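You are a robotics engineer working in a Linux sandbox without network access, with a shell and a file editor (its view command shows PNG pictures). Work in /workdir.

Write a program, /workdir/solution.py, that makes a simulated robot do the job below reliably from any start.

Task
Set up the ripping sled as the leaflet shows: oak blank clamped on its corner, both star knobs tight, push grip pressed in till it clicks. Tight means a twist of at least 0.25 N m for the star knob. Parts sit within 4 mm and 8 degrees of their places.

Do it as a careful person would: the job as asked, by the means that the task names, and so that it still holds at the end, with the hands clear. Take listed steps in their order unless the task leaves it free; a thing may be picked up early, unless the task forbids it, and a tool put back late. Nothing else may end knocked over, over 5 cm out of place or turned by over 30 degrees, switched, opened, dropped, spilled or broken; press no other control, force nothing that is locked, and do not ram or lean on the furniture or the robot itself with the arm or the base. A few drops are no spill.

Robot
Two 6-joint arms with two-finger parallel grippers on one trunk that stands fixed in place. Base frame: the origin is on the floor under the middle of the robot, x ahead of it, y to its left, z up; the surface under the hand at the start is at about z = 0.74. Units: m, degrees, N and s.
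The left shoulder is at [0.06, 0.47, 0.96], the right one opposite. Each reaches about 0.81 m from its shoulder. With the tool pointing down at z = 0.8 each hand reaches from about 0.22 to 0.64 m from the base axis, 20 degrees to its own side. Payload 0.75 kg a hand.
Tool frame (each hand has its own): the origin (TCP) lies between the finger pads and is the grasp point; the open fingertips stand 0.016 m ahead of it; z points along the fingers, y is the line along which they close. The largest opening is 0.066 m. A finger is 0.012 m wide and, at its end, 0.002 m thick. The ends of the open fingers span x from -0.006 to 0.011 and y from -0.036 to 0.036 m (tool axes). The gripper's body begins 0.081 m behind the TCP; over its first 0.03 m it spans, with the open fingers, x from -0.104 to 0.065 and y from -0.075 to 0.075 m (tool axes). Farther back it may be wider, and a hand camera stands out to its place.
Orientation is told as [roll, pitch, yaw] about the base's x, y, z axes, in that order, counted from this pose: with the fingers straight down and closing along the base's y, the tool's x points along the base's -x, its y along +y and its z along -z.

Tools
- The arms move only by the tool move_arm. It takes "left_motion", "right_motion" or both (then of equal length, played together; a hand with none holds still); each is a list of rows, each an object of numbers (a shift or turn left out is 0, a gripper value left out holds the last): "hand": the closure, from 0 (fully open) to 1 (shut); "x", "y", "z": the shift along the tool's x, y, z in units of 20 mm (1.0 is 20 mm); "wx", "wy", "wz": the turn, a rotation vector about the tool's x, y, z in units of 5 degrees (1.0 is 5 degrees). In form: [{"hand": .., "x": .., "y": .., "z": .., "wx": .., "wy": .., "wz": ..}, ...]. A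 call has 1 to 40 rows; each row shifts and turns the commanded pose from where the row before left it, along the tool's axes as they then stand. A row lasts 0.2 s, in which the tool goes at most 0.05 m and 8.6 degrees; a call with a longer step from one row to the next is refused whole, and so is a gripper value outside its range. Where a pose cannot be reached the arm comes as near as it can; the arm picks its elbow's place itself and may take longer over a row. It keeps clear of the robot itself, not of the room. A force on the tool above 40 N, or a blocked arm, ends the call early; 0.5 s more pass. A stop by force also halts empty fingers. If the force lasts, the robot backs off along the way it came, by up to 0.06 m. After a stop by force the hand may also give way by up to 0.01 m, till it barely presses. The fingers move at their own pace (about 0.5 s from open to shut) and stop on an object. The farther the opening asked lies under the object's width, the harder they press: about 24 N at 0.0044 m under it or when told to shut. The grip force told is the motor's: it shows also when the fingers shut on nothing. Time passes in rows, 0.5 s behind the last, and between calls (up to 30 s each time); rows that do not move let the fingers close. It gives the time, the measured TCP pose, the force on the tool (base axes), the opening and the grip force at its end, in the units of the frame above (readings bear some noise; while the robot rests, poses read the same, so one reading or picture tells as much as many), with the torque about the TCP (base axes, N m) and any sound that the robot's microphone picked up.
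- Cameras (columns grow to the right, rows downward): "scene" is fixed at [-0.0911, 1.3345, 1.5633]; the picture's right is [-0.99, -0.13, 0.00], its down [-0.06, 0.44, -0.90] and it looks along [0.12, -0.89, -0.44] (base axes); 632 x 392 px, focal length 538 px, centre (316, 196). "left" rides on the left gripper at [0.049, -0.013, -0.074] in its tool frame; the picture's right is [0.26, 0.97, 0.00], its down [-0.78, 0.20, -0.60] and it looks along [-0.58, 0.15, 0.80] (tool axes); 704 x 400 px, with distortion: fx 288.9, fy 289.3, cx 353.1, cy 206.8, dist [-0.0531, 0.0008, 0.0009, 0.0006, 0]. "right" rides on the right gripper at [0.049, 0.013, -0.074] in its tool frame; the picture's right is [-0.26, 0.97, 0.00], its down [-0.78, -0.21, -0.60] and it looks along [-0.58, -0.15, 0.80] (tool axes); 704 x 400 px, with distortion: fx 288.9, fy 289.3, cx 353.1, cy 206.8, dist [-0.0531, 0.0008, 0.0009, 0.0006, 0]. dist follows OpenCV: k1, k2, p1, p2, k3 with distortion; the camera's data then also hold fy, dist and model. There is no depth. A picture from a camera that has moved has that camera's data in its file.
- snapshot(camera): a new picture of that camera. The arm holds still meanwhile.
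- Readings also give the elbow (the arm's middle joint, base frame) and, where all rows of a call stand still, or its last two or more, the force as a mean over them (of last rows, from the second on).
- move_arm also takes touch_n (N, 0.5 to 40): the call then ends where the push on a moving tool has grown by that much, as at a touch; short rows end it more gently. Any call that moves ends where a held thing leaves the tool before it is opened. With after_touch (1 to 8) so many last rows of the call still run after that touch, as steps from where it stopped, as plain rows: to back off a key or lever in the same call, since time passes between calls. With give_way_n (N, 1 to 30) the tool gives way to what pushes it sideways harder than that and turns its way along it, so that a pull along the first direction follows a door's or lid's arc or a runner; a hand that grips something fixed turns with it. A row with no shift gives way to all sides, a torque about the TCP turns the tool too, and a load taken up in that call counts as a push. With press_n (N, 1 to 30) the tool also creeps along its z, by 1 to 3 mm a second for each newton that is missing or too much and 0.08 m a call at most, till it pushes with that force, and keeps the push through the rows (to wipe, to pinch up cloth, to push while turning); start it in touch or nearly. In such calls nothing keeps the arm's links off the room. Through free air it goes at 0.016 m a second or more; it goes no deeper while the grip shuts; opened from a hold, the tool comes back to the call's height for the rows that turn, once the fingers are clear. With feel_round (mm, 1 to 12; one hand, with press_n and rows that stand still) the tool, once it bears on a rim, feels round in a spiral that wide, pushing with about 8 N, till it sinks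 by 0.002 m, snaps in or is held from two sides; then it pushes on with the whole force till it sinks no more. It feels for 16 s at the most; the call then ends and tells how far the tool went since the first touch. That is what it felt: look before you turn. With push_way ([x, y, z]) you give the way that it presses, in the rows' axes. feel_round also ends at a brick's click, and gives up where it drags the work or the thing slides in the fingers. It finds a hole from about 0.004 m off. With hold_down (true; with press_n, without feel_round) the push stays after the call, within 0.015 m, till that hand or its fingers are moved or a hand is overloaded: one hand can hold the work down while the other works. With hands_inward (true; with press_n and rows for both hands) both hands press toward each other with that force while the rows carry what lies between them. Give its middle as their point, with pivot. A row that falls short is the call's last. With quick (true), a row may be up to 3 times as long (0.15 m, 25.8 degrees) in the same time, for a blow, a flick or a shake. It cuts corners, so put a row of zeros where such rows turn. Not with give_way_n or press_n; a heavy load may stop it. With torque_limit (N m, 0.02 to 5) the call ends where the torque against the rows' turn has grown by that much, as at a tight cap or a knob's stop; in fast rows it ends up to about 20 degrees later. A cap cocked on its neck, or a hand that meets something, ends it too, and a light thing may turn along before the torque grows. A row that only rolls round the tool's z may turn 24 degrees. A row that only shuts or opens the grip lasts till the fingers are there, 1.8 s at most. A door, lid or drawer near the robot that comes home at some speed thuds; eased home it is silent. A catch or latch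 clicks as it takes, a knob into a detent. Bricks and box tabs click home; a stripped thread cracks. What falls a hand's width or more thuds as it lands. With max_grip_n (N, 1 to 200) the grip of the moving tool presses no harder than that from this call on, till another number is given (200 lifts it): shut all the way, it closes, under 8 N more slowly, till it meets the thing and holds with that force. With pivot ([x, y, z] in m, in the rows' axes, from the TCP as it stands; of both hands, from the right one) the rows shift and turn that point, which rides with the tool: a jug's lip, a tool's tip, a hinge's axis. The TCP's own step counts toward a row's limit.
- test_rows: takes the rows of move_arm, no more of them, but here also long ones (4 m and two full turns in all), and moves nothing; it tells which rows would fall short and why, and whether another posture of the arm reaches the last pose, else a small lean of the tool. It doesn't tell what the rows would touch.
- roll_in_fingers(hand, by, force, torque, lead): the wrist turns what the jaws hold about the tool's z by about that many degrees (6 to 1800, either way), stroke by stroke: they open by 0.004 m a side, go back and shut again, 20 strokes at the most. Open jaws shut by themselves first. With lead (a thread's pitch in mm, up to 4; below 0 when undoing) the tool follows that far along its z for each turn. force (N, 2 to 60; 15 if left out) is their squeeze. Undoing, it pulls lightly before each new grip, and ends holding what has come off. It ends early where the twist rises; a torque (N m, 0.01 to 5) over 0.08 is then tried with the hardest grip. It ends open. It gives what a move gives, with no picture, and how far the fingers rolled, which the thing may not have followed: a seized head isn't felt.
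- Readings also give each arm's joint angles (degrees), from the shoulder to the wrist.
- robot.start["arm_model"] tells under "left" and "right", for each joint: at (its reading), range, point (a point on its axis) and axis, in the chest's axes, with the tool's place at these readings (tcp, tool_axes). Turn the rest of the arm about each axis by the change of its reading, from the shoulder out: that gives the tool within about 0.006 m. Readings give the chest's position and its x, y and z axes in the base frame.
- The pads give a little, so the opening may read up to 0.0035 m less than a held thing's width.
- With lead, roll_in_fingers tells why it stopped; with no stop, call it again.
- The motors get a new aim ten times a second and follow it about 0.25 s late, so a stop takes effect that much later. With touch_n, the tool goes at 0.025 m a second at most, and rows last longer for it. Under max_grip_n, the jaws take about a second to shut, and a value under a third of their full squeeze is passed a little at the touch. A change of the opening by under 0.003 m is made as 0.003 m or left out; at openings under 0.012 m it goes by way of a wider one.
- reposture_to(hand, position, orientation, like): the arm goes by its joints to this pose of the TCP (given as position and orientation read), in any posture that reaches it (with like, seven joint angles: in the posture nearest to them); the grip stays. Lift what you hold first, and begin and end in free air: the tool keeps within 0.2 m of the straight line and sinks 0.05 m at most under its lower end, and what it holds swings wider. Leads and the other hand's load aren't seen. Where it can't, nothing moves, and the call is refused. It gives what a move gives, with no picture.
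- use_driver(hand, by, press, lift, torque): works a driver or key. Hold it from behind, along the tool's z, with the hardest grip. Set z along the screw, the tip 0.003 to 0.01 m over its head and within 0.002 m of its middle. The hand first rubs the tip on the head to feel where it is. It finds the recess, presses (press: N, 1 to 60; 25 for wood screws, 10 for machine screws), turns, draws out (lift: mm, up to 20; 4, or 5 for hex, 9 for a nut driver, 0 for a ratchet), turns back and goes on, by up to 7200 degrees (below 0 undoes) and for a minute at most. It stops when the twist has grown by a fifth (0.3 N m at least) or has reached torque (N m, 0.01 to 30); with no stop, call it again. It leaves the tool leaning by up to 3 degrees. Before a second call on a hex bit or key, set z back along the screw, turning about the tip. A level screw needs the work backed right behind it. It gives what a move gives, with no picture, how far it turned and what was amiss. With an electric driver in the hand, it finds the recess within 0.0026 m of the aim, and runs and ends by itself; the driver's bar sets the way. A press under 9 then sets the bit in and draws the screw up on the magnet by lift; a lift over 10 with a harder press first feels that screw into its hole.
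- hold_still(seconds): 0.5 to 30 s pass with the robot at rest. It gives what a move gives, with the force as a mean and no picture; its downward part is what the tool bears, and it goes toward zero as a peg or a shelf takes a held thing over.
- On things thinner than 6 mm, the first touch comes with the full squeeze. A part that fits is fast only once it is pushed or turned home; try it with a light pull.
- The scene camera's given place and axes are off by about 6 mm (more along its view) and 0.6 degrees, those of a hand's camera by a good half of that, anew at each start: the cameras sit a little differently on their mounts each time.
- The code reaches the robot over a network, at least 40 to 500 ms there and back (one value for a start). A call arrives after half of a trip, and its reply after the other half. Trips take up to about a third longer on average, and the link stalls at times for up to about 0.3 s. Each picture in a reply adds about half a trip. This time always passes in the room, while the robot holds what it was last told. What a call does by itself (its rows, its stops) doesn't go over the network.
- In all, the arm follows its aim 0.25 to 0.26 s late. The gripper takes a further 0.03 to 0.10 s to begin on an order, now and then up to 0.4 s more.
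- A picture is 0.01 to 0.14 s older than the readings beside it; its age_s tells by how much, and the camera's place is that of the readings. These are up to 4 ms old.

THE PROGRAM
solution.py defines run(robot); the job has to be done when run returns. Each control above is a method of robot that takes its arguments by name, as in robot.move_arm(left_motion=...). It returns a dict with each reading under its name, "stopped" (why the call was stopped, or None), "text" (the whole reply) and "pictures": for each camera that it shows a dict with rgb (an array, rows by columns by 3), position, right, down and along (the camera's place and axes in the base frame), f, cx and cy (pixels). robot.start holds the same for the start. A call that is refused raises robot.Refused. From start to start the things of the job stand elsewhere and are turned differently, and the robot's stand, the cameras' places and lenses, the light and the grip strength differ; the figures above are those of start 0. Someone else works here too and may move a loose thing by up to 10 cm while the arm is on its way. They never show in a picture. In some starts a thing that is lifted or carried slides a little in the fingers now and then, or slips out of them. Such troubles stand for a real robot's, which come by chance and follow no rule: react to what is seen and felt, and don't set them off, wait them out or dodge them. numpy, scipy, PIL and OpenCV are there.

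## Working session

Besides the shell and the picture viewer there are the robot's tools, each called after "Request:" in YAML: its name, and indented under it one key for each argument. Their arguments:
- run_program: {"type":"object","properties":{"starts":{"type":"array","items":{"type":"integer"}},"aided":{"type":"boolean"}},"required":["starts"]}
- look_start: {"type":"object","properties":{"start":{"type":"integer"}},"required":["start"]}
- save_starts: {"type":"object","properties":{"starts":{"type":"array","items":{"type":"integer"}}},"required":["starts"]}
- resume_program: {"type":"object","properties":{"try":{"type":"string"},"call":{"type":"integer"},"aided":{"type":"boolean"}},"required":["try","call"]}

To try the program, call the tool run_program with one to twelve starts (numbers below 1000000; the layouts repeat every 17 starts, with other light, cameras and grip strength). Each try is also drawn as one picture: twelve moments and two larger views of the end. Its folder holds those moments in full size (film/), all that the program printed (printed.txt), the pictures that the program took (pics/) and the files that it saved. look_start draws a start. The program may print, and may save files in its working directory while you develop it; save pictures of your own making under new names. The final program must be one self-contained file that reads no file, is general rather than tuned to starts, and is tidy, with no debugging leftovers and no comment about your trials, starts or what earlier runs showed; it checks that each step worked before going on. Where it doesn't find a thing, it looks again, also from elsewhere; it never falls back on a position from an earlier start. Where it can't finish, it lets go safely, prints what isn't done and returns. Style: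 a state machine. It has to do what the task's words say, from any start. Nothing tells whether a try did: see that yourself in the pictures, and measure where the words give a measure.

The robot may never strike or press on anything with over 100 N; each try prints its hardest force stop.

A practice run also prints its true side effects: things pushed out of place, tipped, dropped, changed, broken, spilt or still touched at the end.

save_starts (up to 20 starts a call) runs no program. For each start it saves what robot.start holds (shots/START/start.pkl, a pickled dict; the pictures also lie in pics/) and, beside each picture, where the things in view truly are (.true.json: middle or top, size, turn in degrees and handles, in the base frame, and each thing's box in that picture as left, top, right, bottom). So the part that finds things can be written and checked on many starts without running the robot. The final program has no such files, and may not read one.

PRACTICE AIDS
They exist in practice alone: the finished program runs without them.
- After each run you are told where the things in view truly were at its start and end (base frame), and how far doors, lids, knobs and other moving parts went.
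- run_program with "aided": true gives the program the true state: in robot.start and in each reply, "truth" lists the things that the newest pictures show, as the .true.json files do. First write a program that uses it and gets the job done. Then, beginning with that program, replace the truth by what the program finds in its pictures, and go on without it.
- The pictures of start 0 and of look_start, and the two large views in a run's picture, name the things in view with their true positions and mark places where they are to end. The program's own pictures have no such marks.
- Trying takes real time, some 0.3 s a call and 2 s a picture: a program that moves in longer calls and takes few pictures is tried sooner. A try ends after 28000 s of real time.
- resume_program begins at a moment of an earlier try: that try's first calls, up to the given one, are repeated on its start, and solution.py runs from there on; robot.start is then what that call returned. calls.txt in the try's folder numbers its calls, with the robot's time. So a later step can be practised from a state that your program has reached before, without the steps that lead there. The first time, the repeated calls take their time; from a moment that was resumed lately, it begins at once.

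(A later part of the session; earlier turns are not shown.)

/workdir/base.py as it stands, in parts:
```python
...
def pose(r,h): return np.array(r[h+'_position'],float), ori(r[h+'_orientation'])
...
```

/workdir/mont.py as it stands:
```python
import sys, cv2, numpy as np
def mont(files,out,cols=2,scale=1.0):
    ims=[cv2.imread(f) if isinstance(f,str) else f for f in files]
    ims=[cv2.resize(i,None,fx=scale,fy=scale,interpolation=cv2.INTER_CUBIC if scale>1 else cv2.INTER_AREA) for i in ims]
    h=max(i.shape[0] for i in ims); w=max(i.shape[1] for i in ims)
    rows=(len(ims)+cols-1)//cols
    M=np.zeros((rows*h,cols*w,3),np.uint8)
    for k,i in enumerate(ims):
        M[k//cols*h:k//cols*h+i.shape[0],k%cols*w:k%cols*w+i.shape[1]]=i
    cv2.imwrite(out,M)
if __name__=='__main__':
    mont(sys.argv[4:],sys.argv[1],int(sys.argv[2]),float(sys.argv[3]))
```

Request:
run_program:
  starts: [0]

```text
start 0: the program ran to its end; ended at 95 s after 96 calls; force stops 0; side effects: none; picture: runs/005_start0/film.png
truly, at the start (base frame, m): vee block middle [0.354, 0.306, 0.755], turned 127.0 degrees; end stop middle [0.27, 0.108, 0.766], turned -84.0 degrees; heel post middle [0.305, -0.371, 0.777], turned 108.0 degrees; clamp bar middle [0.601, 0.106, 0.748], turned 57.0 degrees; washer middle [0.272, -0.31, 0.753], turned -90.0 degrees; vee block middle [0.407, 0.209, 0.755], turned 29.0 degrees; end stop middle [0.309, 0.393, 0.766], turned -140.0 degrees; heel post middle [0.547, -0.241, 0.777], turned -81.0 degrees; clamp bar middle [0.589, 0.21, 0.748], turned -169.0 degrees; washer middle [0.328, -0.31, 0.753], turned -90.0 degrees; short oak blank middle [0.328, -0.055, 0.755], turned -88.0 degrees; star knob middle [0.494, -0.236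, 0.751], turned -93.0 degrees; star knob middle [0.608, -0.154, 0.751], turned 36.0 degrees; push grip middle [0.364, -0.303, 0.755], turned 150.0 degrees; ripping sled middle [0.442, -0.025, 0.79], turned -90.0 degrees; rubber ring middle [0.488, 0.382, 0.744], turned -90.0 degrees
truly, at the end (base frame, m): vee block middle [0.354, 0.306, 0.755], turned 127.0 degrees; end stop middle [0.27, 0.108, 0.766], turned -84.0 degrees; heel post middle [0.305, -0.371, 0.777], turned 108.0 degrees; clamp bar middle [0.601, 0.106, 0.748], turned 57.0 degrees; washer middle [0.272, -0.31, 0.753], turned -90.0 degrees; vee block middle [0.407, 0.209, 0.755], turned 29.0 degrees; end stop middle [0.309, 0.393, 0.766], turned -140.0 degrees; heel post middle [0.547, -0.241, 0.777], turned -81.0 degrees; clamp bar middle [0.589, 0.21, 0.748], turned -169.0 degrees; short oak blank middle [0.328, -0.055, 0.755], turned -88.0 degrees; star knob middle [0.494, -0.236, 0.751], turned -93.0 degrees; star knob middle [0.608, -0.154, 0.751], turned 36.0 degrees; ripping sled middle [0.442, -0.025, 0.79], turned -90.0 degrees; leaflet middle [0.826, -0.087, 0.873], turned -89.0 degrees; rubber ring middle [0.488, 0.382, 0.744], turned -90.0 degrees
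0.] [45.4 35.1 68.6  0.  76.3  0.4] [-0.2  1.4 -0.7  0.  -0.1  0.2] None
right 8 [ 420. -165.  900.] [ 40.3  27.   82.6   0.   70.5 -49.7] [ 0.1  1.  -0.5  0.1  0.1  0.3] None
right 9 [ 450. -205.  840.] [ 34.2  31.7  87.    0.   61.3 -55.8] [-0.1 -0.4 -0.6  0.3  0.3  0. ] None
right 10 [ 400. -225.  840.] [ 29.7  16.7 115.8  23.1  34.3 -58. ] [ 0.2  0.7 -0.5  0.7  0.2 -0.2] None
right 11 [ 460. -145.  900.] [ 39.1  35.7  67.6   0.   76.7 -95.9] [-0.3 -0.4  0.4  0.4 -0.2  0.1] None
right 12 [ 500. -145.  920.] [  36.5   42.8   50.9    0.    86.3 -143.5] [ 0.1  0.1  0.   0.3 -0.2  0.1] None
right 13 [420. -85. 900.] [46.9 38.3 62.9  0.  78.8 76.9] [  -8.1    4.5   -8.9    0.3    5.5 -249.4] None
right 14 [ 360. -125.  880.] [41.9 38.3 70.6 16.4 90.2 39.2] [  -3.1    4.2  -16.2  -16.1   -6.7 -211.7] None
right 15 [440. -25. 900.] [50.4 31.4 80.5 -4.4 38.3  8.1] [ -11.3   10.9  -25.8    4.2   45.4 -180.6] None
right 16 [340. -75. 800.] [ 63.7  33.3  97.7 -34.   42.6  87.8] [ -29.3   29.8  -81.5   42.8   54.1 -249.4] None
no [ 0.4 -0.   1. ]
no [ 0.4 -0.   0.9]
left 17 [420.  25. 880.] [51.  51.9 41.5 -0.  86.6 51. ] [-0.2 -0.4  1.   0.3 -0.2 -0.4] None
left 18 [420.  75. 870.] [47.7 41.6 62.8 -0.  75.6 47.7] [-0.2  1.6 -0.6  0.3  0.2  0.1] None
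left 19 [360.  55. 840.] [54.1 39.  73.6 -0.  67.4 54.1] [-0.1  1.7 -0.8  0.2  0.2 -0.5] None
left 20 [360. -25. 840.] [58.8 55.7 41.9 -0.  82.4 58.8] [-0.4  0.6 -0.5  0.   0.3 -0.3] None
no [ 0.4 -0.1  0.9]
left 21 [420.  55. 900.] [49.1 44.  52.5 -0.  83.4  4.1] [ 0.9  3.1  0.3  0.2  0.6 -0.6] None
left 22 [420. 115. 900.] [ 44.6  33.6  71.3  -0.   75.1 -45.4] [ 0.2  1.4 -0.7  0.1  0.3  0. ] None
left 23 [450. 155. 840.] [ 38.9  37.   77.4  -0.   65.6 -51.1] [-0.   0.  -1.1  0.1  0.5 -0. ] None
left 24 [400. 175. 840.] [ 36.1  20.6 109.2  19.4  35.  -48.4] [ 0.3  1.2 -0.9  0.1  0.6 -0.2] None
left 25 [460.  95. 900.] [ 43.2  43.7  53.1  -0.   83.2 -91.8] [-0.2  0.1 -0.4  0.1  0.7  0.3] None
left 26 [500.  95. 920.] [  40.4   55.3   27.4   -0.    97.3 -139.6] [ 0.2  1.  -1.8  0.1  1.2  0.2] None
left 27 [420.  35. 900.] [50.4 48.8 43.7 -0.  87.5 80.4] [  -7.4    5.8  -11.3   -0.1    6.6 -255.3] None
left 28 [360.  75. 880.] [45.8 46.3 55.9 17.7 95.6 44.7] [  -2.5    8.   -22.8  -18.    -1.9 -219.8] None
left 29 [440. -25. 900.] [53.9 39.3 66.3 -6.3 44.8 12.2] [ -10.6   14.8  -32.9    6.1   48.8 -187.3] None
left 30 [340.  25. 800.] [ 66.3  40.1  84.4 -30.7  49.2  85.4] [ -24.    22.   -68.1   32.8   51.7 -257.1] None
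```

```bash
cd /workdir; D=$(ls -d runs/* | tail -1); ls $D; python3 mont.py v/a.png 3 0.9 $(ls $D/pics/*_right.png | tail -n +2 | head -15)
```

```text
calls.txt
film
film.png
log.pkl
pics
printed.txt
solution.py
```

View /workdir/v/a.png

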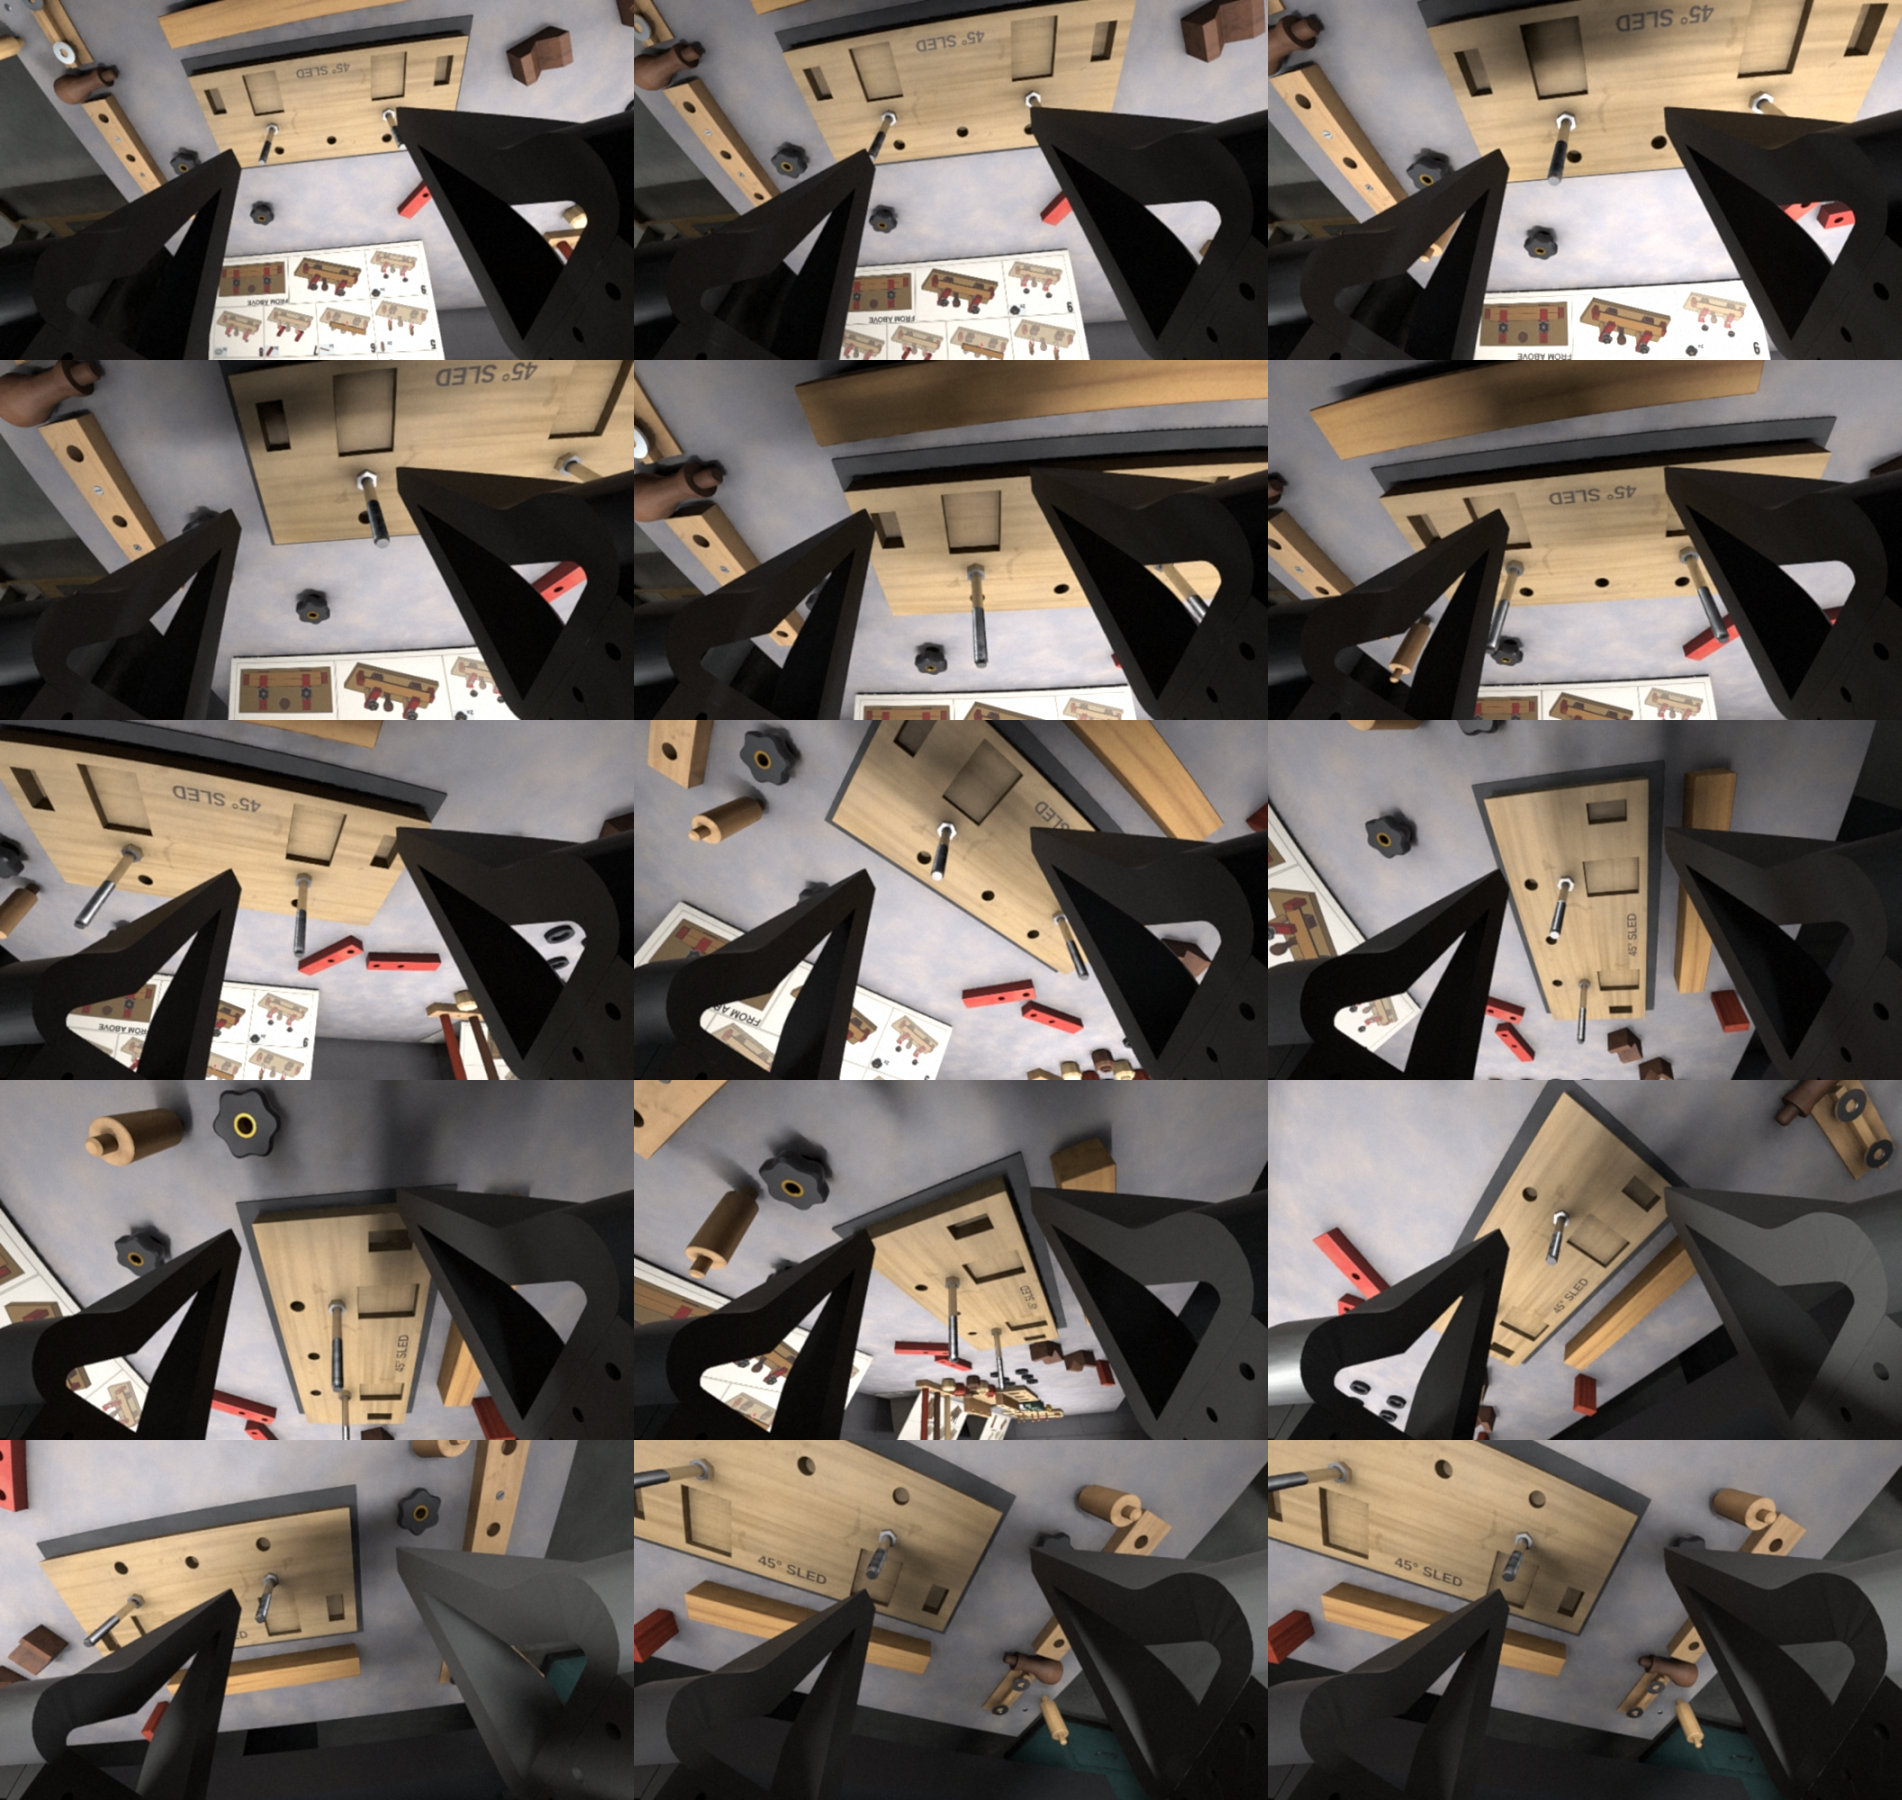

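```bash
cd /workdir; cat > vis.py <<'E'
import numpy as np, cv2, pickle, math
from base import *
class Cam:
    def __init__(s,pic):
        s.f,s.fy,s.cx,s.cy=pic['f'],pic['fy'],pic['cx'],pic['cy']; s.k=np.array(pic['dist'],float)
    def px(s,P):
        z=np.maximum(P[...,2],1e-4); x=P[...,0]/z; y=P[...,1]/z
        r2=np.minimum(x*x+y*y,5.); k1,k2,p1,p2,k3=s.k
        g=1+r2*(k1+r2*(k2+r2*k3))
        return np.stack([s.cx+s.f*(x*g+2*p1*x*y+p2*(r2+2*x*x)),s.cy+s.fy*(y*g+p1*(r2+2*y*y)+2*p2*x*y)],-1)
    def ray(s,uv):
        K=np.array([[s.f,0,s.cx],[0,s.fy,s.cy],[0,0,1]])
        a=cv2.undistortPointsIter(np.asarray(uv,float).reshape(-1,1,2),K,s.k,None,None,(3,30,1e-9))[:,0]
        return np.c_[a,np.ones(len(a))]
def campose(pic):
    R=np.array([pic['right'],pic['down'],pic['along']]).T
    u,_,v=np.linalg.svd(R); return np.array(pic['position'],float),u@v
def ortho(pic,p,R,x0,x1,y0,y1,z,res=0.0005):
    xs=np.arange(x1,x0,-res);ys=np.arange(y1,y0,-res)
    X,Y=np.meshgrid(xs,ys,indexing='ij')
    P=(np.stack([X,Y,np.full_like(X,z)],-1)-p)@R
    uv=Cam(pic).px(P).astype(np.float32)
    return cv2.remap(pic['rgb'][...,::-1],uv[...,0],uv[...,1],cv2.INTER_CUBIC)
E
python3 - <<'E'
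from vis import *
from mont import mont
log=pickle.load(open('runs/005_start0/log.pkl','rb'))
ims=[]
for i in (1,7,8,12,18,22):
    pic=log[i]['pic'];p,R=campose(pic)
    im=ortho(pic,p,R,0.442-.1,0.442+.1,-0.025-.19,-0.025+.19,0.761,0.0004)
    for k in range(0,im.shape[1],50): cv2.line(im,(k,0),(k,8),(0,255,0))
    for k in range(0,im.shape[0],50): cv2.line(im,(0,k),(8,k),(0,255,0))
    cv2.rectangle(im,(100,89),(850,411),(0,255,0))
    ims.append(im)
mont(ims,'v/a.png',2)
for h,i in(('right',1),('left',18)):
    d=log[i];pic=d['pic'];p,R=campose(pic);tp,tR=pose(d,h)
    P=np.array([[x,y,z] for x,z in ((-.006,.016),(.006,.016),(0,0)) for y in(-.033,.033)])
    print(Cam(pic).px((P@tR.T+tp-p)@R))
    cv2.imwrite(f'v/{h}.png',cv2.resize((255*(pic['rgb'][...,::-1]/255.)**0.5).astype(np.uint8),None,fx=2,fy=2,interpolation=cv2.INTER_CUBIC))
mont(['v/right.png','v/left.png'],'v/b.png',1)
E
```

```text
[[273.9444255  198.5744148 ]
 [445.80057346 159.27849174]
 [260.52215368 172.62952867]
 [443.01465135 127.89852404]
 [256.08820235 211.88180741]
 [458.22279305 166.67811202]]
[[261.03685655 160.56762262]
 [434.76839204 199.44954877]
 [263.78957129 128.85862847]
 [448.41958662 173.21611787]
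 [248.6441861  168.27435108]
 [453.35504632 213.04589471]]
```

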